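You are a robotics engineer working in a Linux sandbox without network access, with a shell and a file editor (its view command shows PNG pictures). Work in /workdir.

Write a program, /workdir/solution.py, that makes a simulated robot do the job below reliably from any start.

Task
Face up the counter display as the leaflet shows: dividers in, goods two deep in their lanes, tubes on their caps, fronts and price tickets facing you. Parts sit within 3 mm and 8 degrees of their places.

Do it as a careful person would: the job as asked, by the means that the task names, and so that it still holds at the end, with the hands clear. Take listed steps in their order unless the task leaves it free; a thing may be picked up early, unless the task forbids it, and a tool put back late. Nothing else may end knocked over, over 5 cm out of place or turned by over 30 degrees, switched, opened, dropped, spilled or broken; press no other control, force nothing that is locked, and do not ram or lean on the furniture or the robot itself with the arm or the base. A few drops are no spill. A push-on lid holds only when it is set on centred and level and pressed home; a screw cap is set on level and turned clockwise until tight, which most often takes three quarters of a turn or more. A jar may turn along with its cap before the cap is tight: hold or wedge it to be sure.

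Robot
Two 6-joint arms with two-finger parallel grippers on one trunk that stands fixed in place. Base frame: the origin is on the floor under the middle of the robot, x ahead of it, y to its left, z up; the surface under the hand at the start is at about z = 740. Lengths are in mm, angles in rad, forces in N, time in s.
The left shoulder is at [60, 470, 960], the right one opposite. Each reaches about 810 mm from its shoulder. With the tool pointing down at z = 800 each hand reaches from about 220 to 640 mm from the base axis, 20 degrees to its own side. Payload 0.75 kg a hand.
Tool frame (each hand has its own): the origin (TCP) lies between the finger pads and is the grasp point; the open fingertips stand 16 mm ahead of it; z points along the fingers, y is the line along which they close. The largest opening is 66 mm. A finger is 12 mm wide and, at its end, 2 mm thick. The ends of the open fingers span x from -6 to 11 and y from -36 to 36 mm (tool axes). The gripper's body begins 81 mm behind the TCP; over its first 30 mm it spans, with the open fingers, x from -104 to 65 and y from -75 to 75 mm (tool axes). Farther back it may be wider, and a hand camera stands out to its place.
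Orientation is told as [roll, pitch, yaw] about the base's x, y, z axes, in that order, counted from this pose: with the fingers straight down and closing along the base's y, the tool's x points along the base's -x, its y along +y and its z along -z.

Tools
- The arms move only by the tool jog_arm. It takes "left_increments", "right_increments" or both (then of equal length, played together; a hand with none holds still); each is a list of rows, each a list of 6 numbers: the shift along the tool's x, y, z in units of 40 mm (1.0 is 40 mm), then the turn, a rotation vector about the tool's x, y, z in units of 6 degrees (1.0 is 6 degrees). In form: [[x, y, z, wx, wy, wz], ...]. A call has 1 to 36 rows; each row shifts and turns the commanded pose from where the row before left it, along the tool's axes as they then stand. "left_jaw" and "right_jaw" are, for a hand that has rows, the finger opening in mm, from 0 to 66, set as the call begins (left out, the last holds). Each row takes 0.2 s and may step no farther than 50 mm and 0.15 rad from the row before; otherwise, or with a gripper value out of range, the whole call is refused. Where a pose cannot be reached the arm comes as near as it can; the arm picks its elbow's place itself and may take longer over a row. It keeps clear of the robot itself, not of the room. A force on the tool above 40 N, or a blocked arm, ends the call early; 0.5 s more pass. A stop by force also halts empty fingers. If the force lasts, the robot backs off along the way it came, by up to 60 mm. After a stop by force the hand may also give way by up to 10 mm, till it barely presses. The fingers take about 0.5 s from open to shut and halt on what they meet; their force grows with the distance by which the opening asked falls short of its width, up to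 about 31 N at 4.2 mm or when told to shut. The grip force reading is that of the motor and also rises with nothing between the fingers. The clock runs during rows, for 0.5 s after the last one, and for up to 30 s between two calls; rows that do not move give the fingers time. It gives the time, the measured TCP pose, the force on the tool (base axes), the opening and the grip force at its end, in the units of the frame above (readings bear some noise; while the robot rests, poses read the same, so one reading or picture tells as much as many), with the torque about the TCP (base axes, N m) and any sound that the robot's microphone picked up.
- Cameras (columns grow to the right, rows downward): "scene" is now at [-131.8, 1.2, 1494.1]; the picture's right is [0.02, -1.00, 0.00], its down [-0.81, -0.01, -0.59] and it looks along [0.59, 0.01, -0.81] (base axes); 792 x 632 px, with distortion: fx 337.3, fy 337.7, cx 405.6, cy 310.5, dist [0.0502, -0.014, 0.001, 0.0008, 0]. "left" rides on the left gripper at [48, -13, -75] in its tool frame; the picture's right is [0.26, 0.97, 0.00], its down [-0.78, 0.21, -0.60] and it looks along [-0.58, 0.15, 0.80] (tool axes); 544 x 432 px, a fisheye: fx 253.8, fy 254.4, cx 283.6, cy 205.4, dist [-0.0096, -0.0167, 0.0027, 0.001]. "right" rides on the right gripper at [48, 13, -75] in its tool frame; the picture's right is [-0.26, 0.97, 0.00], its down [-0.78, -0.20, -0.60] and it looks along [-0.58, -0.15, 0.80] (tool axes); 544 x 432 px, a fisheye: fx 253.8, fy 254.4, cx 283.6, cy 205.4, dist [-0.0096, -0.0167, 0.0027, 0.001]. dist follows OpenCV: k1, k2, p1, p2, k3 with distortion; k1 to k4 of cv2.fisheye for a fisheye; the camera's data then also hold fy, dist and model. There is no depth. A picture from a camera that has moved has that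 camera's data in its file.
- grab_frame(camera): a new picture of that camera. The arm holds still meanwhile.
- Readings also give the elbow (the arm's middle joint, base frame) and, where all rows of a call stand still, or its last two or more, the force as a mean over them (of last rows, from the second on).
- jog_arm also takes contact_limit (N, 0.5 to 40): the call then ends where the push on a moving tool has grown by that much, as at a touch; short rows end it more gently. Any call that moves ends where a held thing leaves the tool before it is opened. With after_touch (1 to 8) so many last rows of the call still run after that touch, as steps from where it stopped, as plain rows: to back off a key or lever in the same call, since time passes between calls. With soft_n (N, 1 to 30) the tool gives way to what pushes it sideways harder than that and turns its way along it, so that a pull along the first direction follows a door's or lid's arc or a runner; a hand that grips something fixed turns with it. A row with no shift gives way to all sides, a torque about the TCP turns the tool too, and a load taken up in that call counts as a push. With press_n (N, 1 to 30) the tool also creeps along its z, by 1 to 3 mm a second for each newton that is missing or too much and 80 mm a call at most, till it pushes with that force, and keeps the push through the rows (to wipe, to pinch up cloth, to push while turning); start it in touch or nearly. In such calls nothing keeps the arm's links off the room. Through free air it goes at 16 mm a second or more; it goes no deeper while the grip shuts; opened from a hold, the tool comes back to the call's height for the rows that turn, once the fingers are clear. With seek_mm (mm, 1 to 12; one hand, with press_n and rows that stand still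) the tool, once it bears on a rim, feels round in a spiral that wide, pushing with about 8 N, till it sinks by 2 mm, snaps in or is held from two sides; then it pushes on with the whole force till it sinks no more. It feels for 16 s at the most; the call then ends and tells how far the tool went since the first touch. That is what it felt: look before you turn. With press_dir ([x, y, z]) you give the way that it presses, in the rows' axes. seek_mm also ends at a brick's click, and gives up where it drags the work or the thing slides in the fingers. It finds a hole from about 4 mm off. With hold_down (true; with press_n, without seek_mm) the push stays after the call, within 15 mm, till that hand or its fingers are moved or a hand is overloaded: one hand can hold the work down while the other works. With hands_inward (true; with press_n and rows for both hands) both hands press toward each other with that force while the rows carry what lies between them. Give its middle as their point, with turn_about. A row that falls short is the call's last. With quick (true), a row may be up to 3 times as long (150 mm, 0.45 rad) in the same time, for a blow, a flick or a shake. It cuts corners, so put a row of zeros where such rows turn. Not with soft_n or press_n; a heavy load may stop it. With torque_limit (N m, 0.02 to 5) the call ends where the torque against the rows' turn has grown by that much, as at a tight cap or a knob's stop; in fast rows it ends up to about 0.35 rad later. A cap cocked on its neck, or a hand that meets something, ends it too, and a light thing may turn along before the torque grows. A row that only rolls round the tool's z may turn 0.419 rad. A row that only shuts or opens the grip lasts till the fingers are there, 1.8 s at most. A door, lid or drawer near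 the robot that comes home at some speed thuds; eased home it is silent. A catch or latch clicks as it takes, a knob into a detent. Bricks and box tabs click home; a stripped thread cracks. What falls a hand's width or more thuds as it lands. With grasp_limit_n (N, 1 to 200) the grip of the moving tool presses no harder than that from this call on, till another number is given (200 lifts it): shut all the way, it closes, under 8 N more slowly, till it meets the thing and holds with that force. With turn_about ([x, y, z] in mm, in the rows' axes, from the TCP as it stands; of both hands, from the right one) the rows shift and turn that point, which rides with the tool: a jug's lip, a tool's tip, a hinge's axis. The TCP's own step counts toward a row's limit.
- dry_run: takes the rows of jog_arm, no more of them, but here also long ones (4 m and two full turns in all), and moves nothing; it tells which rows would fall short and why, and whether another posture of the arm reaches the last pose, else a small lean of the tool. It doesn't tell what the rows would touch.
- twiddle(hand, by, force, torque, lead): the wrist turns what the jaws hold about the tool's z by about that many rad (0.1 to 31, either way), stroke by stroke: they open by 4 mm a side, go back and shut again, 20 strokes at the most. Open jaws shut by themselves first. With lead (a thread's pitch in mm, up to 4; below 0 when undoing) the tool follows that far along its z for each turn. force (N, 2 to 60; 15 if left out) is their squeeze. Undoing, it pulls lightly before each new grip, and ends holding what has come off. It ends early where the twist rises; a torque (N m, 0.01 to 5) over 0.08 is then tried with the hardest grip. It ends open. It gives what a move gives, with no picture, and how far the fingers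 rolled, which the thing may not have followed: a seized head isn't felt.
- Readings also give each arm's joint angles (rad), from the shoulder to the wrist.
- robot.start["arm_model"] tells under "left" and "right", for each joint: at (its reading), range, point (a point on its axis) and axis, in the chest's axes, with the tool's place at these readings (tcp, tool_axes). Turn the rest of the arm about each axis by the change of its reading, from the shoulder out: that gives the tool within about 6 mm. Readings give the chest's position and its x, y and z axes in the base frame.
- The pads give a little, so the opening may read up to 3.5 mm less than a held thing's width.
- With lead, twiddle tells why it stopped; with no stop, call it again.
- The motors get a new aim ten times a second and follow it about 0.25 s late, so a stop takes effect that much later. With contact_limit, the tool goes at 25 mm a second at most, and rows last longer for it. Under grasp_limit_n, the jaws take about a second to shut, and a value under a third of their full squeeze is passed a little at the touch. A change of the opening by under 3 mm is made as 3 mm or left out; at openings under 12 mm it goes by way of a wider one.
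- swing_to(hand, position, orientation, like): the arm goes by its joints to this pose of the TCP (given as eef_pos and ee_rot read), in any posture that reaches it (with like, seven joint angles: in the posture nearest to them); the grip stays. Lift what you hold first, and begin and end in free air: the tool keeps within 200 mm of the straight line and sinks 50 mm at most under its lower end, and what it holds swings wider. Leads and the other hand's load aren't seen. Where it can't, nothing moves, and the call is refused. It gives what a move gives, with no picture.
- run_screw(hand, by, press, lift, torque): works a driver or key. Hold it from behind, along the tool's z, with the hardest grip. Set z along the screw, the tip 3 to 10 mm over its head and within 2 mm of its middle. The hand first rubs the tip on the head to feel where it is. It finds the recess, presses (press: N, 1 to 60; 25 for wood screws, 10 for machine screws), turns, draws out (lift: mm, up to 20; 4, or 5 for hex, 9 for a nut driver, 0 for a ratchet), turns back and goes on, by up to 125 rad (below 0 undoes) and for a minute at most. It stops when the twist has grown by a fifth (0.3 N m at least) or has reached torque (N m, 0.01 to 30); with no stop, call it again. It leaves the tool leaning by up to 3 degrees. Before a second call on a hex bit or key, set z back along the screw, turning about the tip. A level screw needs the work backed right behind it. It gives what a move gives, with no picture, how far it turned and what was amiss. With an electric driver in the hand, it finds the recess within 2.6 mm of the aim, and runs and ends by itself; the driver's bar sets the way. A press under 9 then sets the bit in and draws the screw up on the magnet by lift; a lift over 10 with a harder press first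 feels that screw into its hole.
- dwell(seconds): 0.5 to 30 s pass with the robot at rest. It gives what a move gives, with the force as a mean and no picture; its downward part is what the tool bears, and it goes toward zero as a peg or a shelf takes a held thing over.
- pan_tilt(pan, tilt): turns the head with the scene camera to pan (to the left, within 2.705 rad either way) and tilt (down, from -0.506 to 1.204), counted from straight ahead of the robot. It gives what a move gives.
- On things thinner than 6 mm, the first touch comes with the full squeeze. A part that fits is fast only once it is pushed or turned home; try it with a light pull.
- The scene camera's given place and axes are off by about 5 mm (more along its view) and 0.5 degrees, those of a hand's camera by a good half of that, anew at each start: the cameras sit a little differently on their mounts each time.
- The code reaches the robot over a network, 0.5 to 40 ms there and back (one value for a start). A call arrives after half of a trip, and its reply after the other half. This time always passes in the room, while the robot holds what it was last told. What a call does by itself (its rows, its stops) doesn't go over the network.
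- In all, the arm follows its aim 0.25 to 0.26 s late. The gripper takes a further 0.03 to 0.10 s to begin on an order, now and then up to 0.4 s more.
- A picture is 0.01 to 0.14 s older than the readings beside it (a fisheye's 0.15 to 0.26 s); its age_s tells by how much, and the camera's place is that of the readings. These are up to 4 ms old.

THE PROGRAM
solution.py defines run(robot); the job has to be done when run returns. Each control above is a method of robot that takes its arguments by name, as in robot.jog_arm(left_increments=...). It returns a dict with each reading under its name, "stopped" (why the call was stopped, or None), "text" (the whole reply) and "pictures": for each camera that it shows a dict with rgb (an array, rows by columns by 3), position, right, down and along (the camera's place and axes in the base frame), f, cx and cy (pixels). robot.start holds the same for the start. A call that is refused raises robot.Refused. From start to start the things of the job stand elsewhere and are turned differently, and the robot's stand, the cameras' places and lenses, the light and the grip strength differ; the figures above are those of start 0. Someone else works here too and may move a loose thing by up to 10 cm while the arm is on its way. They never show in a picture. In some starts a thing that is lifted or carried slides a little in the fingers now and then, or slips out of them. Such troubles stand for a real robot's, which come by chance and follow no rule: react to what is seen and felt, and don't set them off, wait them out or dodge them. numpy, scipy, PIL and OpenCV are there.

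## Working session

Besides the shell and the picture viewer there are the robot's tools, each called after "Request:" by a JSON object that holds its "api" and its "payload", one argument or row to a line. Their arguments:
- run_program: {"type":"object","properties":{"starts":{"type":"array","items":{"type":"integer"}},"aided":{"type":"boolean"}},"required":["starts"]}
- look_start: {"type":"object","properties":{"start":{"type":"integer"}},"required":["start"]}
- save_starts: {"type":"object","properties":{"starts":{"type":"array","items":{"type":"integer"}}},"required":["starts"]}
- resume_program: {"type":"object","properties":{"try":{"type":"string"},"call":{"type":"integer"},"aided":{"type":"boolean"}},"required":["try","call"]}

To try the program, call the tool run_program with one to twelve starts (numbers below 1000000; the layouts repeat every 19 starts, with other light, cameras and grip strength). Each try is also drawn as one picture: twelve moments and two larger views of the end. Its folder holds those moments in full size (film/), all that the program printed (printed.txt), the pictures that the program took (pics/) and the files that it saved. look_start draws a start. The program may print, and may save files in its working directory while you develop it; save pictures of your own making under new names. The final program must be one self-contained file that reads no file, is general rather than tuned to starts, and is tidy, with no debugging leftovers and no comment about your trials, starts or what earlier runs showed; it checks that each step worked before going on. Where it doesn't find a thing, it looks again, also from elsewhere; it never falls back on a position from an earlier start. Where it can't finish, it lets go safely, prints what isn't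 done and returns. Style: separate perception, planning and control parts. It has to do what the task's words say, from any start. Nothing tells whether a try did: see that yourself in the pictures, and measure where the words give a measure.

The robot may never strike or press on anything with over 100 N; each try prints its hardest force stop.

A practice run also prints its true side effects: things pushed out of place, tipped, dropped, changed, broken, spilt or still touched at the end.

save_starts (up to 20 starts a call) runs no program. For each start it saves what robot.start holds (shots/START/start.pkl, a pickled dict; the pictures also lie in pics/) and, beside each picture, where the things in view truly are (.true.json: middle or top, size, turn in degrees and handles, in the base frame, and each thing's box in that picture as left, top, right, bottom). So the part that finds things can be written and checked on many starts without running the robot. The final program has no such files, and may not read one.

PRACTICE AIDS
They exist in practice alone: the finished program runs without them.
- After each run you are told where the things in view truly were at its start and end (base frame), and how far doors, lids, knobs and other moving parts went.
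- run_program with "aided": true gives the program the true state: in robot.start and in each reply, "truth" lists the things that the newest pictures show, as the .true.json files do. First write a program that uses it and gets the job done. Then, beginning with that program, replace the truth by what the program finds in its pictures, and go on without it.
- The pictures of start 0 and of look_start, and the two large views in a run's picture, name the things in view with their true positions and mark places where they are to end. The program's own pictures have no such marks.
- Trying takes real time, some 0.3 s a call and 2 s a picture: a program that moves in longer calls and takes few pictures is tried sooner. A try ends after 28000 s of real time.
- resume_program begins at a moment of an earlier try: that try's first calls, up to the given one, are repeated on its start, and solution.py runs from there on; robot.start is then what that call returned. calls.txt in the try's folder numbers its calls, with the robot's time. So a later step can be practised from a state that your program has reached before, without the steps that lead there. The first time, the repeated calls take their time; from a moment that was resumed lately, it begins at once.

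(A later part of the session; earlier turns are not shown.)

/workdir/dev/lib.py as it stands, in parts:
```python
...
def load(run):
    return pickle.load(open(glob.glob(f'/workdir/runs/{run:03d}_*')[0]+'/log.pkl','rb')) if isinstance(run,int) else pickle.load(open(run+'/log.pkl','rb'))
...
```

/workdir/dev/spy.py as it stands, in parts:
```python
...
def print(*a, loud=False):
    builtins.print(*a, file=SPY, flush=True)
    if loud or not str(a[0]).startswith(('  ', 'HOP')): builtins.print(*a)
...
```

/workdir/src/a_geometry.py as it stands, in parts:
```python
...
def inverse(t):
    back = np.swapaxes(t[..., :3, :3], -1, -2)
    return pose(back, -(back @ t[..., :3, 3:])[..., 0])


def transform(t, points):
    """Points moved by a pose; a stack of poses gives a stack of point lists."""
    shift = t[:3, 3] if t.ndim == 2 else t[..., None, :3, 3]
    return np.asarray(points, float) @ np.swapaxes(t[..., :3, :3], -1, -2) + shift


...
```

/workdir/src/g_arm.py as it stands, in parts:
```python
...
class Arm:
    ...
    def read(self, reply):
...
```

```bash
cd /workdir && cat src/g_arm.py src/h_rig.py src/i_carry.py src/j_job.py
```

```text
# ======================================================================
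# Control: one arm
# ======================================================================

SAG_PER_TORQUE = np.array([0.0, 2.85, 1.55, 11.0, 5.0, 0.0]) * 1e-3
SAG_PER_LOAD = np.array([0.0, 10.0, 8.0, 10.0, 10.0, 0.0]) * 1e-3
PLAY = np.array([3.0, 8.5, 6.0, 3.8, 3.8, 3.6]) * 1e-3
PLAY_PER_TORQUE = np.array([0.0, 1.4, 0.7, 0.0, 0.0, 0.0]) * 1e-3
SCATTER = np.array([0.7, 1.6, 1.8, 1.2, 1.5, 1.2]) * 1e-3
JOINT_SETS = np.array(list(itertools.product((0.0, 1.0), repeat=6))[1:])
MISS_WEIGHT = np.array([1.0, 1.0, 0.3, 22.0, 22.0, 40.0])
SHOULDER = np.eye(6)[1]
LEAST_BEND = 0.068


class Trouble(Exception):
    """A step did not work as planned."""


class FellShort(Trouble):
    """An arm came to rest before the end of its rows, without having met anything."""


def off_straight(last, aims):
    """The aims, changed so that the wrist keeps off its straight posture or steps across it in one row."""
    def bent(aim, angle):
        return np.r_[aim[:4], np.copysign(max(abs(angle), LEAST_BEND), angle), aim[5]]

    for aim in aims:
        if aim[4] * last[4] < 0:
            middle = last + (aim - last) * last[4] / (last[4] - aim[4])
            yield from (bent(middle, np.copysign(0, end[4])) for end in (last, aim))
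        last = bent(aim, aim[4])
        yield last


class Arm:
    """Moves one arm through true postures, leading its motors by their errors, sag and friction."""

    def __init__(self, robot, sense):
        self.robot, self.sense = robot, sense
        self.hand, self.model = sense.name, sense.model
        self.drift, self.aim = np.zeros(6), None
        self.read(robot.start)

    @property
    def q(self):
        return self.sense.q

    @property
    def pose(self):
        return self.sense.body.pose

    def read(self, reply):
        turned = Rotation.from_euler("xyz", reply[f"{self.hand}_ee_rot"]).as_matrix()
        self.reading = pose(turned @ TOOL_DOWN, reply[f"{self.hand}_eef_pos"])
        self.gap = float(reply[f"{self.hand}_finger_gap"])
        q = np.delete(np.array(reply[f"{self.hand}_joint angles"], float), 2)
        weight = np.array([1, 1, 1, 120, 120, 120])[:, None]
        slope = self.model.jacobian(q) * weight
        miss = difference(self.reading, self.model.tool(q)) * weight[:, 0]
        self.sense.motors = q + np.linalg.solve(slope.T @ slope + 3000 * np.eye(6), slope.T @ miss)
        self.sense.body.shape = hand_shape(round(self.gap))
        self.sense.update()
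        if reply.get("stopped"):
            self.aim = None
            raise Trouble(f"the {self.hand} arm was stopped: {reply['stopped']}")
        if "out of reach" in reply["text"]:
            self.aim = None
            raise FellShort(f"the {self.hand} arm did not get there")

    def sag(self, q):
        """How far the joints rest beyond their aim in the middle of their play."""
        own, loaded = self.model.torques(q), self.model.torques(q, self.sense.payload)
        return SAG_PER_TORQUE * own + SAG_PER_LOAD * (loaded - own) + self.drift

    def play(self, q):
        """How far an aim may stray either way before friction lets the joint follow."""
        return PLAY + PLAY_PER_TORQUE * np.abs(self.model.torques(q, self.sense.payload))

    def rest(self):
        """The present aim; after a stop it is set anew where the motors are."""
        if self.aim is None:
            self.swing(self.sense.motors - self.sag(self.sense.motors))
        return self.aim

    def jog(self, aims, **options):
        """Send motor aims as rows of tool increments."""
        rows = []
        for aim in off_straight(self.rest(), aims):
            for count in itertools.count(1):
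                poses = self.model.tool(np.linspace(self.rest(), aim, count + 1))
                steps = inverse(poses[:-1]) @ poses[1:]
                steps = np.c_[steps[:, :3, 3], turn_vector(steps[:, :3, :3])]
                if np.all(np.linalg.norm(steps.reshape(-1, 2, 3), axis=2) < (48, 0.145)):
                    break
            rows += (steps / np.repeat([40, 6 * DEG], 3)).tolist()
            self.aim = aim
        for first in range(0, len(rows), 36):
            self.read(self.robot.jog_arm(**{f"{self.hand}_increments": rows[first:first + 36]}, **options))

    def swing(self, aim):
        goal = self.model.tool(aim)
        try:
            reply = self.robot.swing_to(
                hand=self.hand, position=goal[:3, 3].tolist(), like=np.insert(aim, 2, 0).tolist(),
                orientation=Rotation.from_matrix(goal[:3, :3] @ TOOL_DOWN).as_euler("xyz").tolist())
        except self.robot.Refused as refusal:
            raise Trouble(f"the {self.hand} arm cannot go there: {refusal}") from None
        self.aim = aim
        self.read(reply)

    def follow(self, postures):
        """Pass through postures, one a row, and rest in the middle of the joints' play."""
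        offset = self.rest() - self.sense.motors + self.sag(self.sense.motors)
        start, aims, way = self.sense.motors, [], np.zeros(6)
        last = start.copy()
        for q in map(self.sense.motors_for, postures):
            moves = np.abs(q - last) > 8e-4
            way[moves], last[moves] = np.sign(q - last)[moves], q[moves]
            middle = q - self.sag(q) + offset * np.exp(-np.linalg.norm(q - start) / 0.06)
            if not aims:
                aims.append(self.aim + way * self.play(q))
            aims.append(middle + way * self.play(q))
        self.jog(aims + [aims[-1], middle])
        return np.abs(way) * (self.sense.motors - q)

    def slide(self, *poses, step=8.0):
        """Move the tool along straight lines through poses."""
        path = [self.q]
        for goal in poses:
            line = self.model.line(path[-1], goal, step)
            if line is None:
                raise Trouble(f"the {self.hand} arm cannot follow a straight line there")
            path += list(line)
        self.follow(path[1:])

    def travel(self, postures):
        """Go straight from posture to posture."""
        for goal in postures:
            start = self.q
            tools = self.model.tool(np.linspace(start, goal, 20))
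            steps = inverse(tools[:-1]) @ tools[1:]
            count = 2 + int(max(np.linalg.norm(steps[:, :3, 3], axis=1).sum() / 35,
                                np.linalg.norm(turn_vector(steps[:, :3, :3]), axis=1).sum() / 0.11,
                                np.abs(goal - start).max() / 0.15))
            part = np.arange(1, count + 1) / count
            miss = self.follow(start + (part - np.sin(2 * np.pi * part) / 20)[:, None] * (goal - start))
            self.drift += 0.08 * np.clip(miss, -0.02, 0.02)

    def miss(self, goal, point, height=0.0):
        """How far a point of the tool is from where the goal pose has it, and what each joint does to that.

        With a height, the point is to hover that high, such that the shoulder alone would lower it there.
        """
        at = transform(self.pose, point)
        slope = self.model.jacobian(self.q, at)
        miss, mix = np.r_[transform(goal, point) - at, difference(goal, self.pose)[3:]], np.eye(6)
        if height:
            mix[:, 2] = -slope[:, 1] / slope[2, 1]
            mix[2, 2] = 1
        mix *= MISS_WEIGHT[:, None]
        return mix @ miss + height * MISS_WEIGHT * np.eye(6)[2], mix @ slope

    def trim(self, goal, point, within, height=0.0, tries=8):
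        """Edge toward a goal, each time with the few joints that promise to end nearest."""
        for _ in range(tries):
            miss, slope = self.miss(goal, point, height)
            if np.linalg.norm(miss) < within:
                break
            slopes = slope * JOINT_SETS[:, None, :]
            steps = np.linalg.solve(np.swapaxes(slopes, 1, 2) @ slopes + 300 * np.eye(6), (miss @ slopes)[..., None])[..., 0]
            left = np.sum((steps @ slope.T - miss) ** 2, 1) + np.sum((slopes * SCATTER) ** 2, (1, 2))
            step = 0.85 * steps[np.argmin(left)]
            middle = self.rest() + step
            self.jog([middle + 0.85 * np.sign(step) * self.play(self.q)] * 2 + [middle])

    def lower(self, distance, point):
        """Lower a point of the tool, or raise it, with the shoulder alone; gives how far it went."""
        before = transform(self.pose, point)
        step = -distance / self.model.jacobian(self.q, before)[2, 1] * SHOULDER
        start, lead = self.rest(), np.sign(step) * self.play(self.q)
        self.jog(list(np.linspace(start, start + step, 2 + int(abs(distance) / 3)) + lead) + [start + step + lead, start + step])
        return before[2] - transform(self.pose, point)[2]

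    def set_jaw(self, gap, **options):
        self.jog([self.rest()] * 4, **{f"{self.hand}_jaw": float(gap)}, **options)


# ======================================================================
# Control: travelling and looking
# ======================================================================

PARK = np.array([-0.6, -0.6, 1.9, 0.0, 1.5, 0.0])
HEAD_POSES = ((0.0, 0.9), (0.25, 0.8), (-0.25, 0.8), (0.0, 1.05))
SEARCH_POINTS = ((290, 120), (290, -120), (110, 300), (110, -300), (-60, 150), (-60, -150), (330, 350), (330, -350),
                 (20, 480), (20, -480), (160, 0))


class Rig:
    """Both arms and all cameras: takes the arms through free air and keeps the scene up to date."""

    def __init__(self, robot):
        self.robot, self.rng = robot, np.random.default_rng(0)
        self.scene = Scene()
        self.finder, self.planner = Finder(self.scene), Planner(self.scene, self.rng)
        self.arms = {hand: Arm(robot, HandSense(hand, self.scene.belief)) for hand in SIDES}
        self.head = None
        self.search_points = itertools.cycle(SEARCH_POINTS)
        for hand, arm in self.arms.items():
            arm.sense.find_mount(robot.start["pictures"][hand], arm.reading)

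    def held(self, arm):
        return next((thing for thing in self.scene.things if thing.carrier is arm.sense.body), None)

    def route(self, arm, start, goal):
        """A free way between two postures; it passes above all things if both are that high."""
        thing = self.held(arm)
        mover = Mover(arm.model, self.scene.bodies(but=[thing]), arm.gap, *((thing.kind.cloud, thing.local) if thing else ()))
        high = replace(mover, bodies=mover.bodies + [Body(ANY_THING, self.scene.table.pose)])
        for option in ([high] if high.clearance(np.array([start, goal])).min() > 15 else []) + [mover]:
            route = option.route(start, goal, self.rng)
            if route is not None:
                return route
        raise Trouble(f"the {arm.hand} arm finds no free way")

    def go(self, arm, q):
        """Travel to a posture, with the other arm out of the way."""
        for other in self.arms.values():
            if other is not arm:
                self.park(other)
        self.travel(arm, q)

    def park(self, arm):
        if np.abs(arm.q - PARK).max() > 0.15:
            self.travel(arm, PARK)

    def travel(self, arm, q):
        for _ in range(3):
            with suppress(FellShort):
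                return arm.travel(self.route(arm, arm.q, q))
        raise Trouble(f"the {arm.hand} arm does not get there")

    def picture(self, camera):
        return View(self.robot.grab_frame(camera=camera)["pictures"][camera])

    def look(self, sense, **options):
        """Learn from a new picture; gives for each body that should show how well it does."""
        arms = [arm.model.body(arm.q) for arm in self.arms.values() if arm.sense is not sense]
        return self.finder.look(sense, self.picture(sense.name), arms, **options)

    def inspect(self, point, distance=280.0, azimuth=None, arms=None):
        """Look at a point from above all things, with the hand that gets there most easily."""
        for arm in sorted(arms or self.arms.values(), key=lambda arm: np.linalg.norm(arm.pose[:2, 3] - point[:2])):
            q = self.planner.vantage(arm.sense, point, arm.q, distance, azimuth)
            if q is not None:
                self.go(arm, q)
                return self.look(arm.sense, thorough=True)
        return {}

    def survey(self):
        """Find the display, let each hand learn its errors there, and take stock of the table."""
        for arm in self.arms.values():
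            self.park(arm)
        for pan, tilt in HEAD_POSES:
            self.robot.pan_tilt(pan=pan, tilt=tilt)
            view = self.picture("scene")
            self.head = HeadSense(view, self.scene.belief)
            if self.finder.find_display(self.head, view):
                break
        else:
            raise Trouble("the display is not to be seen")
        for arm in self.arms.values():
            self.go(arm, self.planner.vantage(arm.sense, transform(self.scene.display.pose, (100, 0, 30)), arm.q, 330))
            self.look(arm.sense)
        self.finder.look(self.head, view, thorough=True)

    def find_all(self):
        """Look from one place after another until every thing is found, and which way it faces is clear."""
        asked = []
        for _ in range(2 * len(SEARCH_POINTS)):
            unsure = [thing for thing in self.scene.things if not is_sure(thing) and asked.count(thing) < 4]
            found = [thing for thing in unsure if not thing.missing]
            if found:
                thing = min(found, key=lambda thing: min(np.linalg.norm(thing.centre - arm.pose[:3, 3]) for arm in self.arms.values()))
                azimuth = (None, 0, np.pi, None)[asked.count(thing)]
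                self.inspect(thing.centre, 280, None if azimuth is None else yaw_of(thing.pose) + azimuth)
                asked.append(thing)
            elif unsure:
                self.inspect(transform(self.scene.display.pose, (*next(self.search_points), 60)), 330)
            else:
                break


# ======================================================================
# Control: picking and placing
# ======================================================================

HOVER = 3.5
PUSH_GAP, PUSH_HEIGHT = 16.0, 43.0


class Changed(Trouble):
    """Things are no longer where they were when the hop was planned."""


class Carry:
    """One hop, carried out."""

    def __init__(self, rig, hop):
        self.rig, self.scene, self.hop = rig, rig.scene, hop
        self.arm, self.thing = rig.arms[hop.source.arm.hand], hop.thing
        self.goal = None

    def look(self, suspicious=False):
        return self.rig.look(self.arm.sense, suspects=[self.thing] * suspicious).get(self.thing)

    def confirm(self):
        """Look whether the thing still stands where the hop begins."""
        support = self.look(not self.thing.is_loose)
        moved = difference(self.thing.pose, self.hop.source.pose)
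        if self.thing.missing or np.linalg.norm(moved[:3]) > 6 or np.linalg.norm(moved[3:]) > 0.15:
            raise Changed(f"the {self.thing.kind.name} has moved")

    def grasp_pose(self, back=0.0):
        return self.thing.pose @ standing(0, 0, 0, self.hop.source.twist) @ self.hop.grasp.pose @ pose(None, (0, 0, -back))

    def pick(self):
        arm, thing, grasp, source = self.arm, self.thing, self.hop.grasp, self.hop.source
        arm.set_jaw(WIDE_OPEN if source.twist else grasp.gap)
        self.rig.go(arm, source.postures[OUTSIDE])
        self.confirm()
        arm.slide(self.grasp_pose(36))
        self.confirm()
        arm.trim(self.grasp_pose(36), TCP, 2.0, tries=3)
        arm.slide(self.grasp_pose())
        arm.trim(self.grasp_pose(), TCP, 1.3, tries=3)
        arm.set_jaw(0)
        if abs(arm.gap - grasp.width) > 5:
            raise Trouble(f"the fingers did not close on the {thing.kind.name}")
        self.scene.take(thing, arm.sense, grasp, source.twist)
        arm.slide(*stations(arm.pose, source.lift)[[ABOVE, GATE]])
        self.look(True)

    def holding_pose(self, up=0.0):
        """The tool's pose at which the thing, as it sits in the fingers, is so high over its goal."""
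        return shifted(self.goal.pose, up * UP) @ inverse(self.thing.local)

    def hover(self, up, within):
        """Hold the thing just over a height above its goal, so that the shoulder alone can lower it there."""
        arm, thing = self.arm, self.thing
        for _ in range(4):
            arm.trim(self.holding_pose(up), thing.local[:3, 3], within, HOVER)
            self.look()
            if np.linalg.norm(arm.miss(self.holding_pose(up), thing.local[:3, 3], HOVER)[0]) < within + 0.3:
                break

    def land(self, depth, within):
        """Lower the thing onto its goal, or so deep into it; tells whether it sits there."""
        arm, thing = self.arm, self.thing
        self.hover(depth, within)
        arm.lower(thing.pose[2, 3] - self.goal.pose[2, 3] - depth + 3, thing.local[:3, 3])
        if depth:
            arm.slide(self.goal.pose @ pose(None, -2.5 * UP) @ inverse(thing.local), step=2.5)
        self.look()
        off = transform(inverse(self.goal.pose), thing.pose[:3, 3])
        return off[2] < (1 if thing.kind in TICKETS else 2) and (depth or np.linalg.norm(off[:2]) < 2 * within)

    def put(self):
        arm, thing = self.arm, self.thing
        hop = self.rig.planner.onward(self.hop, arm.q)
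        if hop is None:
            raise Trouble(f"there is nowhere to put the {thing.kind.name}")
        self.goal = Body(thing.shape, hop.target.pose)
        self.goal.hand_over(self.scene.display)
        depth = 0.0 if hop.place is None else TICKET_BITE if thing.kind in TICKETS else hop.place.depth
        self.rig.go(arm, hop.target.postures[GATE])
        self.look(True)
        arm.slide(self.holding_pose(hop.target.lift), self.holding_pose(depth + 12))
        self.look()
        for attempt in range(4):
            if self.land(depth, 0.7 if hop.place else 2.5) or attempt == 3:
                break
            arm.slide(self.holding_pose(depth + HOVER + 2), step=2.5)
        if thing.kind in TICKETS:
            self.scene.leave(thing, arm.sense, thing.pose, hop.place)
            arm.set_jaw(PUSH_GAP)
            self.straighten()
        else:
            rest = self.goal.pose if depth else standing(*thing.pose[:2, 3], self.goal.pose[2, 3], yaw_of(thing.pose))
            self.scene.leave(thing, arm.sense, rest, hop.place)
            arm.set_jaw(hop.grasp.gap)
        arm.slide(arm.pose @ pose(None, (0, 0, -STANDOFF / 2)))
        self.look(True)
        arm.slide(arm.pose @ pose(None, (0, 0, -STANDOFF / 2)))
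        self.look(True)

    def straighten(self):
        """Push a leaning ticket upright with the near fingertip, so that it drops into its slot."""
        arm, thing = self.arm, self.thing
        place = self.scene.where(thing.place)
        leans = np.arange(15, 36, 3) * DEG
        tools = (place @ pose(turn_y(-leans), (-3, 0, PUSH_HEIGHT))
                 @ pose(None, (PUSH_GAP / 2, 0, -TICKET_PINCH_Z)) @ self.hop.grasp.pose)
        tool = self.rig.planner.roomiest(arm.model, arm.q, tools, PUSH_GAP, thing)
        arm.slide(tool, step=3)
        self.scene.settle(thing, place, 2)
        self.look()


# ======================================================================
# The job
# ======================================================================

MOST_HOPS = 60
TOLERANCES = (1.6, 1.9, 2.3, 2.6, 2.9)
MOST_ASKEW = 5.5 * DEG


class Job:
    def __init__(self, robot):
        self.rig = Rig(robot)
        self.scene, self.planner = self.rig.scene, self.rig.planner
        self.astray, self.attempts = [], []

    def sits_well(self, thing, tolerance):
        distance, angle = self.scene.offset(thing, thing.place)
        return distance < tolerance and angle < MOST_ASKEW

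    def open_jobs(self):
        """Pairs of a thing and a place: what has to be put right, or else what the earliest open step asks for."""
        things = self.scene.things
        self.astray = [thing for thing in self.astray if thing.place]
        if self.astray:
            return [(self.astray[0], self.astray[0].place)]
        empty = [place for place in PLACES if all(thing.place is not place for thing in things)]
        return [(thing, place) for place in empty if place.step == empty[0].step
                for thing in things if thing.kind is place.kind and thing.place is None and not thing.missing]

    def carry(self, hop):
        carry = Carry(self.rig, hop)
        carry.pick()
        carry.put()
        place = hop.thing.place
        if place:
            self.attempts.append(place)
            if self.attempts.count(place) <= len(TOLERANCES) and not self.sits_well(hop.thing, TOLERANCES[self.attempts.count(place) - 1]):
                self.astray.append(hop.thing)

    def work(self):
        self.rig.survey()
        for _ in range(MOST_HOPS):
            self.rig.find_all()
            jobs = self.open_jobs()
            if not jobs:
                return
            hop = self.planner.next_hop(jobs)
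            if hop is None:
                raise Trouble("no way is found to go on")
            self.astray = [thing for thing in self.astray if thing is not hop.thing]
            try:
                self.carry(hop)
            except Changed as trouble:
                print(trouble)
                if any(map(self.rig.held, self.rig.arms.values())):
                    raise

    def finish(self):
        for arm in self.rig.arms.values():
            self.rig.park(arm)


def run(robot):
    job = Job(robot)
    try:
        job.work()
        job.finish()
    except Trouble as trouble:
        print("Not done:", trouble)
```

```bash
cd /workdir && cat dev/bx.sh dev/rec.py dev/spy.py dev/lib.py dev/ed.py dev/q.py; ls dev runs
```

```text
#!/bin/bash
cd /workdir; cat src/*.py dev/rec.py "${@/#/dev/}" > solution.py


class Recorder:
    def __init__(self, robot):
        self._r, self.log, self.start, self.Refused = robot, [], robot.start, robot.Refused
        self.notes = []
    def __getattr__(self, name):
        f = getattr(self._r, name)
        def call(**kw):
            e = dict(name=name, kw=kw); self.log.append(e)
            try: e['reply'] = f(**kw)
            except self.Refused as x:
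                e['refused'] = str(x); print('REFUSED', name, x); raise
            if e['reply'].get('stopped'): print('STOPPED', len(self.log), name, e['reply']['stopped'])
            return e['reply']
        return call
    def note(self, **kw):
        self.notes.append(dict(call=len(self.log), **kw))
    def save(self):
        import pickle
        pickle.dump(dict(start=self.start, log=self.log, notes=self.notes), open('log.pkl', 'wb'))
np.set_printoptions(precision=2, suppress=True, linewidth=170)


import time, traceback, builtins
SPY = open('spy.txt', 'w')
def print(*a, loud=False):
    builtins.print(*a, file=SPY, flush=True)
    if loud or not str(a[0]).startswith(('  ', 'HOP')): builtins.print(*a)
def fm(v, k=1): return ' '.join('%5.1f' % (x * k) for x in v)
def last(robot): return next((e['reply'] for e in robot.log[::-1] if 't' in e.get('reply', {})), robot.start)
def short(b): return ''.join(w[0] for w in b.kind.name.split()) if isinstance(b, Thing) else 'D'
def describe(sc, hop):
    g = hop.grasp.pose; z = g[:3, 2]; goal = inverse(sc.display.pose) @ hop.target.pose
    return '%-18s %s -> %-16s (%4.0f %4.0f %4.0f) %s h%3.0f tilt %2.0f az %3.0f lift %.0f tw %.0f lean %.0f cost %.1f' % (hop.thing.kind.name, np.round(hop.thing.pose[:2, 3]), hop.place.name if hop.place else 'spot', *goal[:2, 3], yaw_of(goal) / DEG, hop.source.arm.hand[0], g[2, 3], np.arccos(-z[2]) / DEG, np.arctan2(-g[0, 1], g[1, 1]) / DEG % 180, hop.source.lift, hop.source.twist / DEG, tilt_of(goal) / DEG, hop.cost)
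def truth_error(robot, scene, thing):
    tr = [t for t in robot.log[-1].get('reply', {}).get('truth', []) if t['name'] == thing.kind.name]
    if not tr: return ''
    t = min(tr, key=lambda t: np.linalg.norm(t['centre'] - thing.centre))
    return 'err %s yaw %5.1f tilt %s/%.1f' % (fm(thing.centre - t['centre']), wrap(yaw_of(thing.pose) - (t['yaw'] + 90) * DEG, thing.kind.period) / DEG, t.get('tilt'), tilt_of(thing.pose) / DEG)
def spy(robot, job):
    rig, scene = job.rig, job.scene; look = rig.finder.look; state = dict(focus=None)
    def watched(sense, view, *a, **k):
        t0 = time.time(); before = sense.body.pose; was = [(t.missing, t.centre) for t in scene.things]; seen = look(sense, view, *a, **k); d = difference(sense.body.pose, before); f = state['focus']
        robot.note(kind='pic', hand=sense.name, camera=view.pose, gain=view.gain, tool=sense.body.pose, gap=rig.arms[sense.name].gap if sense.name in SIDES else 0, display=scene.display.pose, things=[(t.kind.name, t.pose, t.missing) for t in scene.things], seen={scene.things.index(b) if b in scene.things else -1: v for b, v in seen.items()})
        extra = ''
        if f is not None:
            extra = truth_error(robot, scene, f) + ' at %s' % fm((inverse(scene.display.pose) @ f.pose)[:3, 3])
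            if f.carrier is not None:
                g = state['grasp']; e = difference(f.local, inverse(g.pose)); extra += ' in hand %s|%s' % (fm(transform(f.local, g.pose[:3, 3])), fm(e[3:], 1 / DEG))
        for t, (m, c) in zip(scene.things, was):
            if t.missing != m and (len(robot.log) > 30 or t.missing): extra += ' [%s %s]' % (short(t), 'LOST' if t.missing else 'found')
            elif not m and np.linalg.norm(t.centre - c) > 5: extra += ' [%s JUMP %.0f]' % (short(t), np.linalg.norm(t.centre - c))
        print('  #%d %s d %.1f/%.1f [%s] %s %.1fs' % (len(robot.log), sense.name[0], np.linalg.norm(d[:3]), np.linalg.norm(d[3:]) / DEG, ' '.join('%s%s%.0f' % ('*' if b is f else '', short(b), 100 * v) for b, v in seen.items() if b is f or v < .5 or b is scene.display), extra, time.time() - t0))
        return seen
    rig.finder.look = watched
    pick, put = Carry.pick, Carry.put
    def my_pick(c):
        state.update(focus=c.thing, grasp=c.hop.grasp)
        print('HOP #%d t=%.0f' % (len(robot.log), last(robot)['t']), describe(scene, c.hop)); robot.note(kind='hop', text=describe(scene, c.hop))
        pick(c); print('  holds: gap %.1f (width %.1f) grip %.1f' % (c.arm.gap, c.hop.grasp.width, last(robot)[c.arm.hand + '_grasp_force']))
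    def my_put(c):
        put(c)
        if c.thing.place: print('  PLACED: off %.1f mm %.1f deg' % tuple(np.array(scene.offset(c.thing, c.thing.place)) / [1, DEG]))
        elif c.hop.place: print('  DIVERTED')
    Carry.pick, Carry.put = my_pick, my_put
_run, _init = run, Job.__init__
def run(robot):
    robot = Recorder(robot); t0 = time.time()
    def init(job, r): _init(job, r); spy(robot, job)
    Job.__init__ = init
    try: _run(robot)
    except Exception: print('CRASH', traceback.format_exc())
    finally:
        print('END calls %d t %.0f real %.0f cpu %.0f' % (len(robot.log), last(robot)['t'], time.time() - t0, time.process_time())); robot.save()
import glob, pickle, json, time, os
for _f in sorted(glob.glob('/workdir/src/*.py')): exec(compile(open(_f).read(), _f, 'exec'))
np.set_printoptions(precision=2, suppress=True, linewidth=170)
def load(run):
    return pickle.load(open(glob.glob(f'/workdir/runs/{run:03d}_*')[0]+'/log.pkl','rb')) if isinstance(run,int) else pickle.load(open(run+'/log.pkl','rb'))
def tile(ims,name,n=3):
    ims=list(ims)
    while len(ims)%n: ims.append(np.zeros_like(ims[0]))
    cv2.imwrite('/workdir/v/'+name,np.vstack([np.hstack(ims[i:i+n]) for i in range(0,len(ims),n)]))
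def overlay(view,sets,scale=2):
    im=cv2.resize(np.clip(view.rgb[:,:,::-1]*view.gain[::-1],0,255).astype(np.uint8),None,fx=scale,fy=scale,interpolation=cv2.INTER_CUBIC)
    for e in sets:
        px=view.pixels(transform(e.body.pose,e.points))
        for i,p in enumerate(px):
            c=(0,255,255)
            if e.found is not None:
                r=abs((p-e.found[i])@e.normals[i]); c=(0,220,0) if r<1.2*e.noise[i] and e.weight[i]>.3 else (0,0,255) if e.weight[i]>.3 else (255,0,255)
            cv2.circle(im,tuple(np.rint(((p+.5)*scale-.5)*8).astype(int)),8,c,-1,cv2.LINE_AA,3)
    return im
def show(view,tracked,bodies,scale=2,reach=2):
    sets=[expected_edges(view,b,bodies) for b in tracked]
    for e in sets: match_edges(view,e,reach*e.noise)
    return overlay(view,sets,scale)
def read_pose(r,h): return pose(Rotation.from_euler('xyz',r[h+'_ee_rot']).as_matrix()@TOOL_DOWN,r[h+'_eef_pos'])
def upright(view,at,fov=60,size=(260,400),im=None):
    eye=view.pose[:3,3]; z=unit(np.array(at)-eye); x=unit(np.cross(z,UP)); y=np.cross(z,x); f=size[1]/2/np.tan(fov*DEG/2)
    u,v=np.meshgrid(np.arange(size[0])-size[0]/2,np.arange(size[1])-size[1]/2)
    px=view.pixels(eye+u[...,None]*x+v[...,None]*y+f*z)
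    return np.clip(view.sample(px)[:,:,::-1],0,255).astype(np.uint8).copy()
fm=lambda v,k=1:' '.join('%6.1f'%(x*k) for x in v)
exec(open('/workdir/dev/truth.py').read())
def replay(L,call):
    n=[n for n in L['notes'] if n['kind']=='pic' and n['call']==call][0]
    v=View(L['log'][call-1]['reply']['pictures'][n['hand']]); v.pose=n['camera']; v.gain=n['gain']
    B=[Body(DISPLAY,n['display'])]+[Body(KINDS[k].shape,p) for k,p,m in n['things'] if not m]
    al=B+[Body(TABLE,n['display'])]+([Body(hand_shape(round(n['gap'])),n['tool'])] if n['hand']!='scene' else [])
    return v,B,al
def pics(run,calls,n=3,scale=1,name='a.png',dots=True):
    L=load(run); ims=[]
    for c in calls:
        v,B,al=replay(L,c); im=show(v,B if dots else [],al,scale); im=cv2.resize(im,(int(544*scale),int(432*scale))); cv2.putText(im,str(c),(4,22),0,.7,(0,255,255),2); ims.append(im)
    tile(ims,name,n)
def calls(run,a,b):
    L=load(run)
    for i in range(a,b+1):
        e=L['log'][i-1]; r=e.get('reply',{}); h=e['kw'].get('hand') or e['kw'].get('camera') or [k for k in e['kw'] if 'incr' in k][0].split('_')[0]
        if e['name']=='grab_frame': print(i,'pic'); continue
        if not r: print(i,e); continue
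        print(i,e['name'][:5],h[0],len(e['kw'].get(h+'_increments',[])),e['kw'].get(h+'_jaw',''),'pos',fm(r[h+'_eef_pos']),'rot',fm(r[h+'_ee_rot'],57.3),'F',fm(r[h+'_force']),'gap',r[h+'_finger_gap'],r[h+'_grasp_force'],r['stopped'] or '',r.get('sound',''))
def truth_at(L,call):
    tr=[]
    for e in L['log'][:call][::-1]:
        if 'reply' in e and e['name']=='grab_frame': return e['reply']['truth']
def single(L,call,name,near,spread=3,fix=None):
    v,B,al=replay(L,call); D=B[0]; b=min([b for b in B if b.shape is KINDS[name].shape],key=lambda b:np.linalg.norm((inverse(D.pose)@b.pose)[:2,3]-near[:2]))
    c0=v.pose; b0=D.pose@standing(*near); hand=al[-1]; m=inverse(c0)@hand.pose
    if fix: fix(B)
    def place(x): v.pose=nudged(c0,x[:6]); hand.local=v.pose@m; b.local=nudged(b0,x[6:])
    f=align([(v,[D,b],al)],place,np.diag(np.r_[1.5,1.5,1.5,.005,.005,.005,RESTING*spread]**2),0,(2,1,.4,0,0))
    return f,v,b,D,al
def plot(series,size=(320,260),title=''):
    im=np.full((size[1],size[0],3),255,np.uint8); P=np.vstack([np.c_[x,y] for x,y in series]); lo,hi=P.min(0),P.max(0); sp=np.maximum(hi-lo,1e-6); lo=lo-.08*sp; sp=sp*1.16
    to=lambda p:np.rint(np.c_[(p[:,0]-lo[0])/sp[0]*size[0],size[1]-(p[:,1]-lo[1])/sp[1]*size[1]]).astype(np.int32)
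    for k in (0,1):
        st=10**np.floor(np.log10(sp[k]/3)); st*=[1,2,5][int(np.searchsorted([2,5],sp[k]/3/st))]
        for v in np.arange(np.ceil(lo[k]/st),(lo[k]+sp[k])/st)*st:
            p=np.array([lo,lo+sp]); p[:,k]=v; a,b=to(p); cv2.line(im,tuple(a),tuple(b),(220,220,220)); cv2.putText(im,'%g'%round(v,4),(int(a[0])+1,int(a[1])-2),0,.35,(90,90,90))
    for (x,y),c in zip(series,[(200,0,0),(0,0,220),(0,150,0),(0,140,220),(160,0,160),(0,0,0)]*5):
        p=to(np.c_[x,y]); cv2.polylines(im,[p],False,c,1,cv2.LINE_AA)
        for q in p: cv2.circle(im,tuple(q),2,c,-1)
    cv2.putText(im,title,(60,14),0,.5,(0,0,0)); cv2.rectangle(im,(0,0),size,(0,0,0)); return im
def frames(s):
    L=load(glob.glob('/workdir/runs/01[45]_start%d'%s)[0]); return L,[(e['kw']['camera'],e['reply']) for e in L['log'] if e['name']=='grab_frame']
def events(run,thr=3):
    """truth changes of things that are far from both hands"""
    L=load('/workdir/runs/'+run); prev={}; tcp={h:np.array(L['start'][h+'_eef_pos']) for h in SIDES}; gap={h:66 for h in SIDES}; jaw=dict(gap); last=[]
    known=[dict(t) for t in L['start']['truth']]
    for i,e in enumerate(L['log'],1):
        r=e.get('reply',{})
        for h in SIDES:
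            if h+'_eef_pos' in r: tcp[h]=np.array(r[h+'_eef_pos'])
            jaw[h]=e['kw'].get(h+'_jaw',jaw[h])
        if r.get('sound'): print(i,'SOUND',r['sound'])
        todo=[]; free=list(known)
        for t in r.get('truth',[]):
            m=[k for k in free if k['name']==t['name'] and np.linalg.norm(np.subtract(k['centre'],t['centre']))<thr and abs(k['tilt']-t['tilt'])<4 and abs(wrap(k['yaw']-t['yaw'],360))<5]
            if m: free=[k for k in free if k is not m[0]]
            else: todo.append(t)
        for t in todo:
            m=[k for k in free if k['name']==t['name']]
            if not m: known.append(dict(t)); continue
            k=min(m,key=lambda k:np.linalg.norm(np.subtract(k['centre'],t['centre']))-1e3*k.get('held',0))
            held=any(jaw[h]==0 and np.linalg.norm(tcp[h]-t['centre'])<115 for h in SIDES)
            if not held and not k.get('held'): print(i,e['name'][:4],t['name'],k['centre'],k['yaw'],k['tilt'],'->',t['centre'],t['yaw'],t['tilt'],'| tcp',*[np.round(tcp[h]) for h in SIDES])
            k.update(t); k['held']=held
    return L
def sub(f,a,b):
    f='/workdir/'+f; s=open(f).read(); assert s.count(a)==1,(f,a,s.count(a)); open(f,'w').write(s.replace(a,b))
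import sys; exec(open('/workdir/dev/lib.py').read()); exec(sys.argv[1])
dev:
an3.py
an4.py
an5.py
an6.py
ba.py
ba0.py
ba_b.py
ba_d.py
ba_f.py
ba_t.py
bx.sh
chk.py
cmds.py
cs.py
cs2.py
dba.py
e1.py
e10.py
e11.py
e2.py
e3.py
e4.py
e5.py
e6.py
e7.py
e8.py
e9.py
ed.py
err1.pkl
err1.py
err2.py
fake.py
intr.py
lag.py
lag2.py
lf.py
lib.py
log.pkl
mdl.py
plan.npy
plan2.npy
plate.py
q.py
rec.py
rect_hand.py
rs.py
s1.py
s2.pkl
s2.py
s3.pkl
s3.py
s4.py
spy.py
st1.py
st2.py
st3.py
st4.py
st5.py
st6.py
sup.py
t1.py
t2.py
t3.py
t4.py
truth.py
tubes.pkl
unwrap.py
xlib.py

runs:
002_start11
003_start7
004_start18
005_start0
006_start2
007_start2
008_start2
009_start2
010_start2
011_start2
012_start2
013_start2
014_start0
014_start1
014_start2
014_start3
014_start4
014_start5
014_start6
014_start7
014_start8
014_start9
015_start0
015_start2
015_start3
016_start0
017_start0
017_start2
017_start3
017_start4
017_start5
```

```bash
cd /workdir/dev && cat an6.py truth.py; cat > an7.py <<'EOF'
import sys; exec(open('/workdir/dev/lib.py').read())
# true centre of the held thing in the believed hand frame, picture by picture
for run in sys.argv[1:]:
    L=load('/workdir/runs/'+run); hops=[n for n in L['notes'] if n['kind']=='hop']
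    for n,nx in zip(hops,hops[1:]+[dict(call=10**6)]):
        name=n['text'][:18].strip(); out=[]; first=None
        for p in L['notes']:
            if p['kind']!='pic' or not n['call']<p['call']<=nx['call'] or p['hand']=='scene': continue
            jaw=[e['kw'][p['hand']+'_jaw'] for e in L['log'][:p['call']] if p['hand']+'_jaw' in e['kw']]
            if not jaw or jaw[-1]!=0: continue
            tr=[t for t in L['log'][p['call']-1]['reply']['truth'] if t['name'].startswith(name)]
            if not tr: continue
            t=min(tr,key=lambda t:np.linalg.norm(t['centre']-p['tool'][:3,3]))
            c=transform(inverse(p['tool']),t['centre'])
            if first is None: first=c
            out.append((np.linalg.norm(c-first),t['tilt']))
        if out: print(run[-1],n['call'],name[:8],n['text'].split(')')[1][:16],' '.join('%.1f/%.0f'%o for o in out[:5]))
EOF
python an7.py 017_start{0,2,3,4,5} | awk '{print}' | head -90
```

```text
exec(open('/workdir/dev/lib.py').read()); import sys,re
def motors(L,call,h):
    for e in L['log'][:call][::-1]:
        if 't' in e.get('reply',{}): return read_pose(e['reply'],h)
for run in sys.argv[1:]:
    L=load('/workdir/runs/'+run); N=L['notes']; H=[i for i,n in enumerate(N) if n['kind']=='hop']+[len(N)]
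    b=[t for t in L['start']['truth'] if t['name']=='blue price ticket'][0]['centre']; Dt=standing(b[0],50*round((b[1]-42.5)/50),740)
    for i,j in zip(H,H[1:]):
        tx=N[i]['text']; name=tx[:19].split('[')[0].strip()
        if 'tube' not in name: continue
        P=[n for n in N[i+1:j]]; h=P[0]['hand']; c0,c1=N[i]['call'],N[j]['call'] if j<len(N) else len(L['log'])
        jaws=[(c+1,L['log'][c]['kw'][h+'_jaw']) for c in range(c0,c1) if h+'_jaw' in L['log'][c]['kw']]
        if len(jaws)<3 or len([n for n in P if n['call']>jaws[2][0]])<2: continue
        close,opn=jaws[1][0],jaws[2][0]; pre=[n for n in P if n['call']<close][-1]; rel=[n for n in P if n['call']<opn][-1]; post=[n for n in P if n['call']>opn][1]; first=[n for n in P if n['call']>close][0]
        k=min([k for k,t in enumerate(pre['things']) if t[0]==name],key=lambda k:np.linalg.norm(pre['things'][k][1][:3,3]-pre['tool'][:3,3]))
        tool=pre['tool']@inverse(motors(L,pre['call'],h))@motors(L,close,h); raw=inverse(tool)@pre['things'][k][1]
        hh=float(re.search(r'h *(\d+)',tx[40:]).group(1)); pinch=transform(raw,(0,0,hh)); sh=np.array([0,-pinch[1],0]); foot=raw[:3,3]
        slide=shifted(raw,sh); ax=raw[:3,2]; tip=nudged(raw,np.r_[sh,np.cross(ax,unit(ax*[1,0,1]))],pinch)
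        tr=min([t for t in L['log'][post['call']-1]['reply']['truth'] if t['name']==name],key=lambda t:np.linalg.norm(t['centre'][:2]-post['things'][k][1][:2,3]))
        T=post['display']@inverse(Dt)@true_pose(tr)@pose(None,(1.4,0,0)); est=post['things'][k][1]
        y=unit(rel['tool'][:3,1]*[1,1,0]); x=np.cross(y,UP); x*=np.sign(x@(rel['tool'][:3,2]-.3*rel['tool'][:3,0]) or 1); A=np.array([x,y])
        e=lambda p:fm(A@(T[:3,3]-p[:3,3]))
        print(run[-1],'%4d'%c0,name[0],re.search(r'[lr] h.*az *\d+',tx).group(0),'tw',re.search(r'tw (\S+)',tx).group(1),'S' if 'spot' in tx else 'L','dy%5.1f roll %4.1f'%(pinch[1],ax[1]/DEG),'| slide',e(rel['tool']@slide),'| align',e(rel['tool']@tip),'| vis',e(rel['things'][k][1]),'| post',e(est),'tilt',[t for t in L['log'][rel['call']-1]['reply']['truth'] if t['name']==name and np.linalg.norm(np.array(t['centre'])-tr['centre'])<20][0]['tilt'],'%.1f'%(tilt_of(rel['tool']@tip)/DEG))


KINDS = {k.name: k for k in (DIVIDER,) + GOODS + TICKETS}
def true_pose(t):
    return standing(*t['centre'][:2], t['foot_top_z'][0] if 'foot_top_z' in t else t['centre'][2] - t['size'][2] / 2, (t['yaw'] + 90) * DEG)
def fill_from_truth(scene, truth, rng, noise=1.0):
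    b = [t for t in truth if t['name'] == 'blue price ticket'][0]['centre']
    scene.display.local = standing(b[0], 50 * round((b[1] - 42.5) / 50), 740); scene.belief.reset(scene.display, 2 * RESTING * [1, 1, 1, 1, 1, .1])
    scene.backdrop = scene.backdrop[:1]; scene.things = []
    for t in truth:
        if t['name'] == 'leaflet':
            scene.backdrop.append(Body(LEAFLET, true_pose(t)))
        elif t['name'] in KINDS:
            k = KINDS[t['name']]; scene.things.append(Thing(k.shape, pose(), kind=k, confirmed=True)); scene.settle(scene.things[-1], nudged(true_pose(t), rng.normal(size=6) * RESTING * noise), 2.5)
0 34 lane div  r h 47 tilt 15  0.0/0 11.7/0 11.4/0 11.2/1 11.5/0
0 77 lane div  r h 47 tilt 42  0.0/0 5.7/1 6.6/0 5.9/1 6.0/0
0 108 lane div  l h 47 tilt  0  0.0/0 4.6/0 5.0/0 4.1/1 5.0/0
0 134 lane div  l h 47 tilt 42  0.0/0 4.1/0 4.5/0 4.1/0 4.2/0
0 159 navy tub  r h 92 tilt 68  0.0/0 2.0/1 2.0/1 3.1/1 1.9/1
0 188 orange t  l h 92 tilt 62  0.0/1 11.1/0 10.7/0 10.9/1 10.8/1
0 416 white tu  l h171 tilt  0  0.0/0 11.7/1 11.3/1 11.6/1 11.9/1
0 445 white tu  r h 92 tilt 56  0.0/1 3.7/3 3.0/3 3.2/3 3.8/4
0 509 white tu  r h 92 tilt 56  0.0/1 0.5/2 0.8/2 0.9/1 1.0/1
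0 554 white tu  r h 92 tilt 56  0.0/0 0.3/2 1.3/2 1.4/1 0.9/1
0 598 white tu  r h 92 tilt 56  0.0/1 0.9/2 0.9/3 0.3/2 0.8/1
0 633 white tu  r h 92 tilt 56  0.0/1 0.7/2 1.1/3 0.8/2 1.0/2
0 672 white tu  r h 92 tilt 56  0.0/1 0.5/3 0.8/3 0.7/2 1.1/3
0 716 green se  r h116 tilt  0  0.0/0 3.5/1 3.4/1 3.0/1 3.1/1
0 748 green se  r h116 tilt 62  0.0/0 7.1/0 8.0/0 7.5/1 8.0/0
0 784 green se  l h116 tilt 25  0.0/1 2.4/1 3.9/1 3.6/1 3.6/1
0 815 green se  r h116 tilt 62  0.0/0 5.7/0 5.5/0 6.2/1 6.4/0
2 32 lane div  r h 47 tilt  0  0.0/0 0.8/1 1.1/0 0.8/1 1.8/0
2 60 lane div  r h 47 tilt  0  0.0/0 7.3/1 7.5/1 7.3/1 7.1/0
2 85 lane div  l h 47 tilt 20  0.0/0 0.2/0 0.7/0 0.6/0 1.4/0
2 109 lane div  r h 47 tilt 42  0.0/0 5.9/1 5.9/0 6.3/0 6.5/0
2 144 green se  r h116 tilt 25  0.0/0 1.2/1 1.6/1 2.0/0 1.7/0
2 179 navy tub  r h194 tilt 50  0.0/0 3.4/1 3.1/0 3.3/0 2.5/1
2 208 orange t  l h 92 tilt 68  0.0/0 1.3/1 1.7/1 1.4/1 1.0/1
2 239 white tu  l h171 tilt  0  0.0/0 11.8/1 10.9/1 11.6/1 12.4/1
2 263 white tu  r h171 tilt 25  0.0/0 4.7/0 4.4/0 4.6/0 4.1/1
2 290 navy tub  r h 92 tilt 62  0.0/0 4.8/1 5.4/1 4.7/1 4.5/1
2 339 orange t  r h191 tilt  0  0.0/0 2.6/0 2.8/0 2.6/0 2.8/1
2 365 orange t  r h 92 tilt 62  0.0/0 8.4/1 8.7/1 8.6/1 8.8/0
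2 395 green se  l h116 tilt 74  0.0/0 2.9/0 3.2/0 2.9/1 2.4/0
2 420 green se  r h116 tilt 62  0.0/0 1.5/1 1.6/0 2.3/0 1.8/0
2 449 white tu  r h 92 tilt 56  0.0/0 7.7/1 7.9/1 8.6/1 7.7/0
2 475 white tu  r h171 tilt 25  0.0/0 2.3/3 2.5/2 1.1/2 1.6/2
2 504 white tu  r h171 tilt 25  0.0/0 0.5/1 0.8/0 1.1/0 1.2/1
2 532 blue pri  r h 56 tilt  0  0.0/0 1.5/18 1.0/18 1.5/18 1.1/18
3 25 lane div  l h 47 tilt  0  0.0/0 3.8/1 4.2/0 3.7/1 4.5/0
3 51 lane div  l h 47 tilt 15  0.0/0 7.5/0 7.6/0 7.4/0 7.3/0
3 79 lane div  r h 47 tilt 42  0.0/0 5.3/0 5.4/1 5.5/1 5.2/0
3 139 green se  r h116 tilt 50  0.0/0 2.4/1 1.9/1 1.8/0 2.3/1
3 163 green se  r h116 tilt 74  0.0/0 1.3/1 1.4/1 0.8/1 0.8/0
4 36 lane div  l h 47 tilt 15  0.0/0 12.6/1 13.1/0 12.4/0 12.0/1
4 63 lane div  l h 47 tilt 15  0.0/0 11.9/0 11.7/0 11.8/0 12.1/0
4 97 lane div  r h 47 tilt  0  0.0/0 14.3/1 13.1/1 14.2/1 13.0/0
4 123 lane div  l h 47 tilt 42  0.0/1 10.7/1 11.0/0 10.4/1 10.2/0
4 164 white tu  l h164 tilt 62  0.0/1 5.8/0 5.1/0 5.0/1 3.0/1
4 190 green se  r h116 tilt 50  0.0/0 1.0/0 2.4/0 1.9/1 0.9/1
4 220 green se  r h116 tilt 74  0.0/0 0.5/0 1.3/1 2.0/1 1.1/0
4 244 white tu  l h 92 tilt 62  0.0/0 14.2/1 14.2/1 14.9/0 14.2/0
5 21 lane div  r h 47 tilt 15  0.0/0 5.3/0 5.6/0 5.3/1 5.2/0
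5 49 lane div  r h 47 tilt 42  0.0/0 5.7/0 5.9/0 6.3/0 6.1/0
5 75 lane div  r h 47 tilt 30  0.0/0 10.7/1 9.9/1 9.3/1 9.8/0
5 101 green se  r h116 tilt 12  0.0/1 12.9/1 10.8/0 11.4/0 11.9/0
5 145 white tu  r h171 tilt  0  0.0/0 8.4/0 8.5/0 8.7/1 8.8/0
5 167 white tu  r h 92 tilt 62  0.0/0 10.2/1 10.1/1 10.2/2 10.3/1
5 197 white tu  r h 92 tilt 68  0.0/0 1.3/1 1.5/1 1.1/1 0.3/1
5 223 navy tub  r h194 tilt 62  0.0/1 7.3/1 7.5/1 6.7/1 6.9/1
5 247 navy tub  r h 92 tilt 68  0.0/0 6.3/1 5.8/1 6.6/0 5.9/1
5 276 orange t  l h191 tilt  0  0.0/0 5.3/1 5.4/1 5.6/1 5.9/1
5 301 orange t  l h 92 tilt 56  0.0/0 4.9/1 5.3/1 4.8/1 4.5/1
5 328 green se  l h116 tilt  0  0.0/0 9.7/0 10.5/0 10.1/1 9.9/0
5 353 green se  r h116 tilt 62  0.0/0 7.9/1 8.5/4 9.2/3 9.1/3
5 405 green se  r h116 tilt 25  0.0/1 1.1/1 1.2/1 1.0/0 0.8/1
5 433 navy tub  l h 92 tilt 68  0.0/0 2.0/0 2.3/0 2.1/1 2.0/0
5 457 navy tub  r h 92 tilt 62  0.0/1 8.0/1 7.9/2 8.3/2 7.4/1
5 487 navy tub  r h 92 tilt 62  0.0/1 0.8/1 0.6/2 0.3/1 0.7/1
5 514 white tu  l h 92 tilt 56  0.0/0 8.1/1 7.9/1 8.0/1 7.5/1
5 542 white tu  r h171 tilt 25  0.0/1 4.6/1 4.7/1 4.6/0 5.2/0
5 568 orange t  r h184 tilt 38  0.0/1 9.1/2 8.7/2 9.3/2 9.0/3
5 594 orange t  l h184 tilt 74  0.0/1 5.0/1 5.7/1 6.5/1 5.8/1
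5 624 orange t  l h184 tilt 86  0.0/0 1.0/1 0.4/1 1.3/1 1.6/1
5 650 orange t  l h184 tilt 86  0.0/0 0.6/1 0.4/2 0.6/2 0.9/1
5 678 orange t  l h184 tilt 86  0.0/0 1.0/1 1.1/1 0.9/2 1.0/1
5 704 orange t  l h184 tilt 86  0.0/0 1.0/2 1.2/1 1.2/1 0.9/1
```

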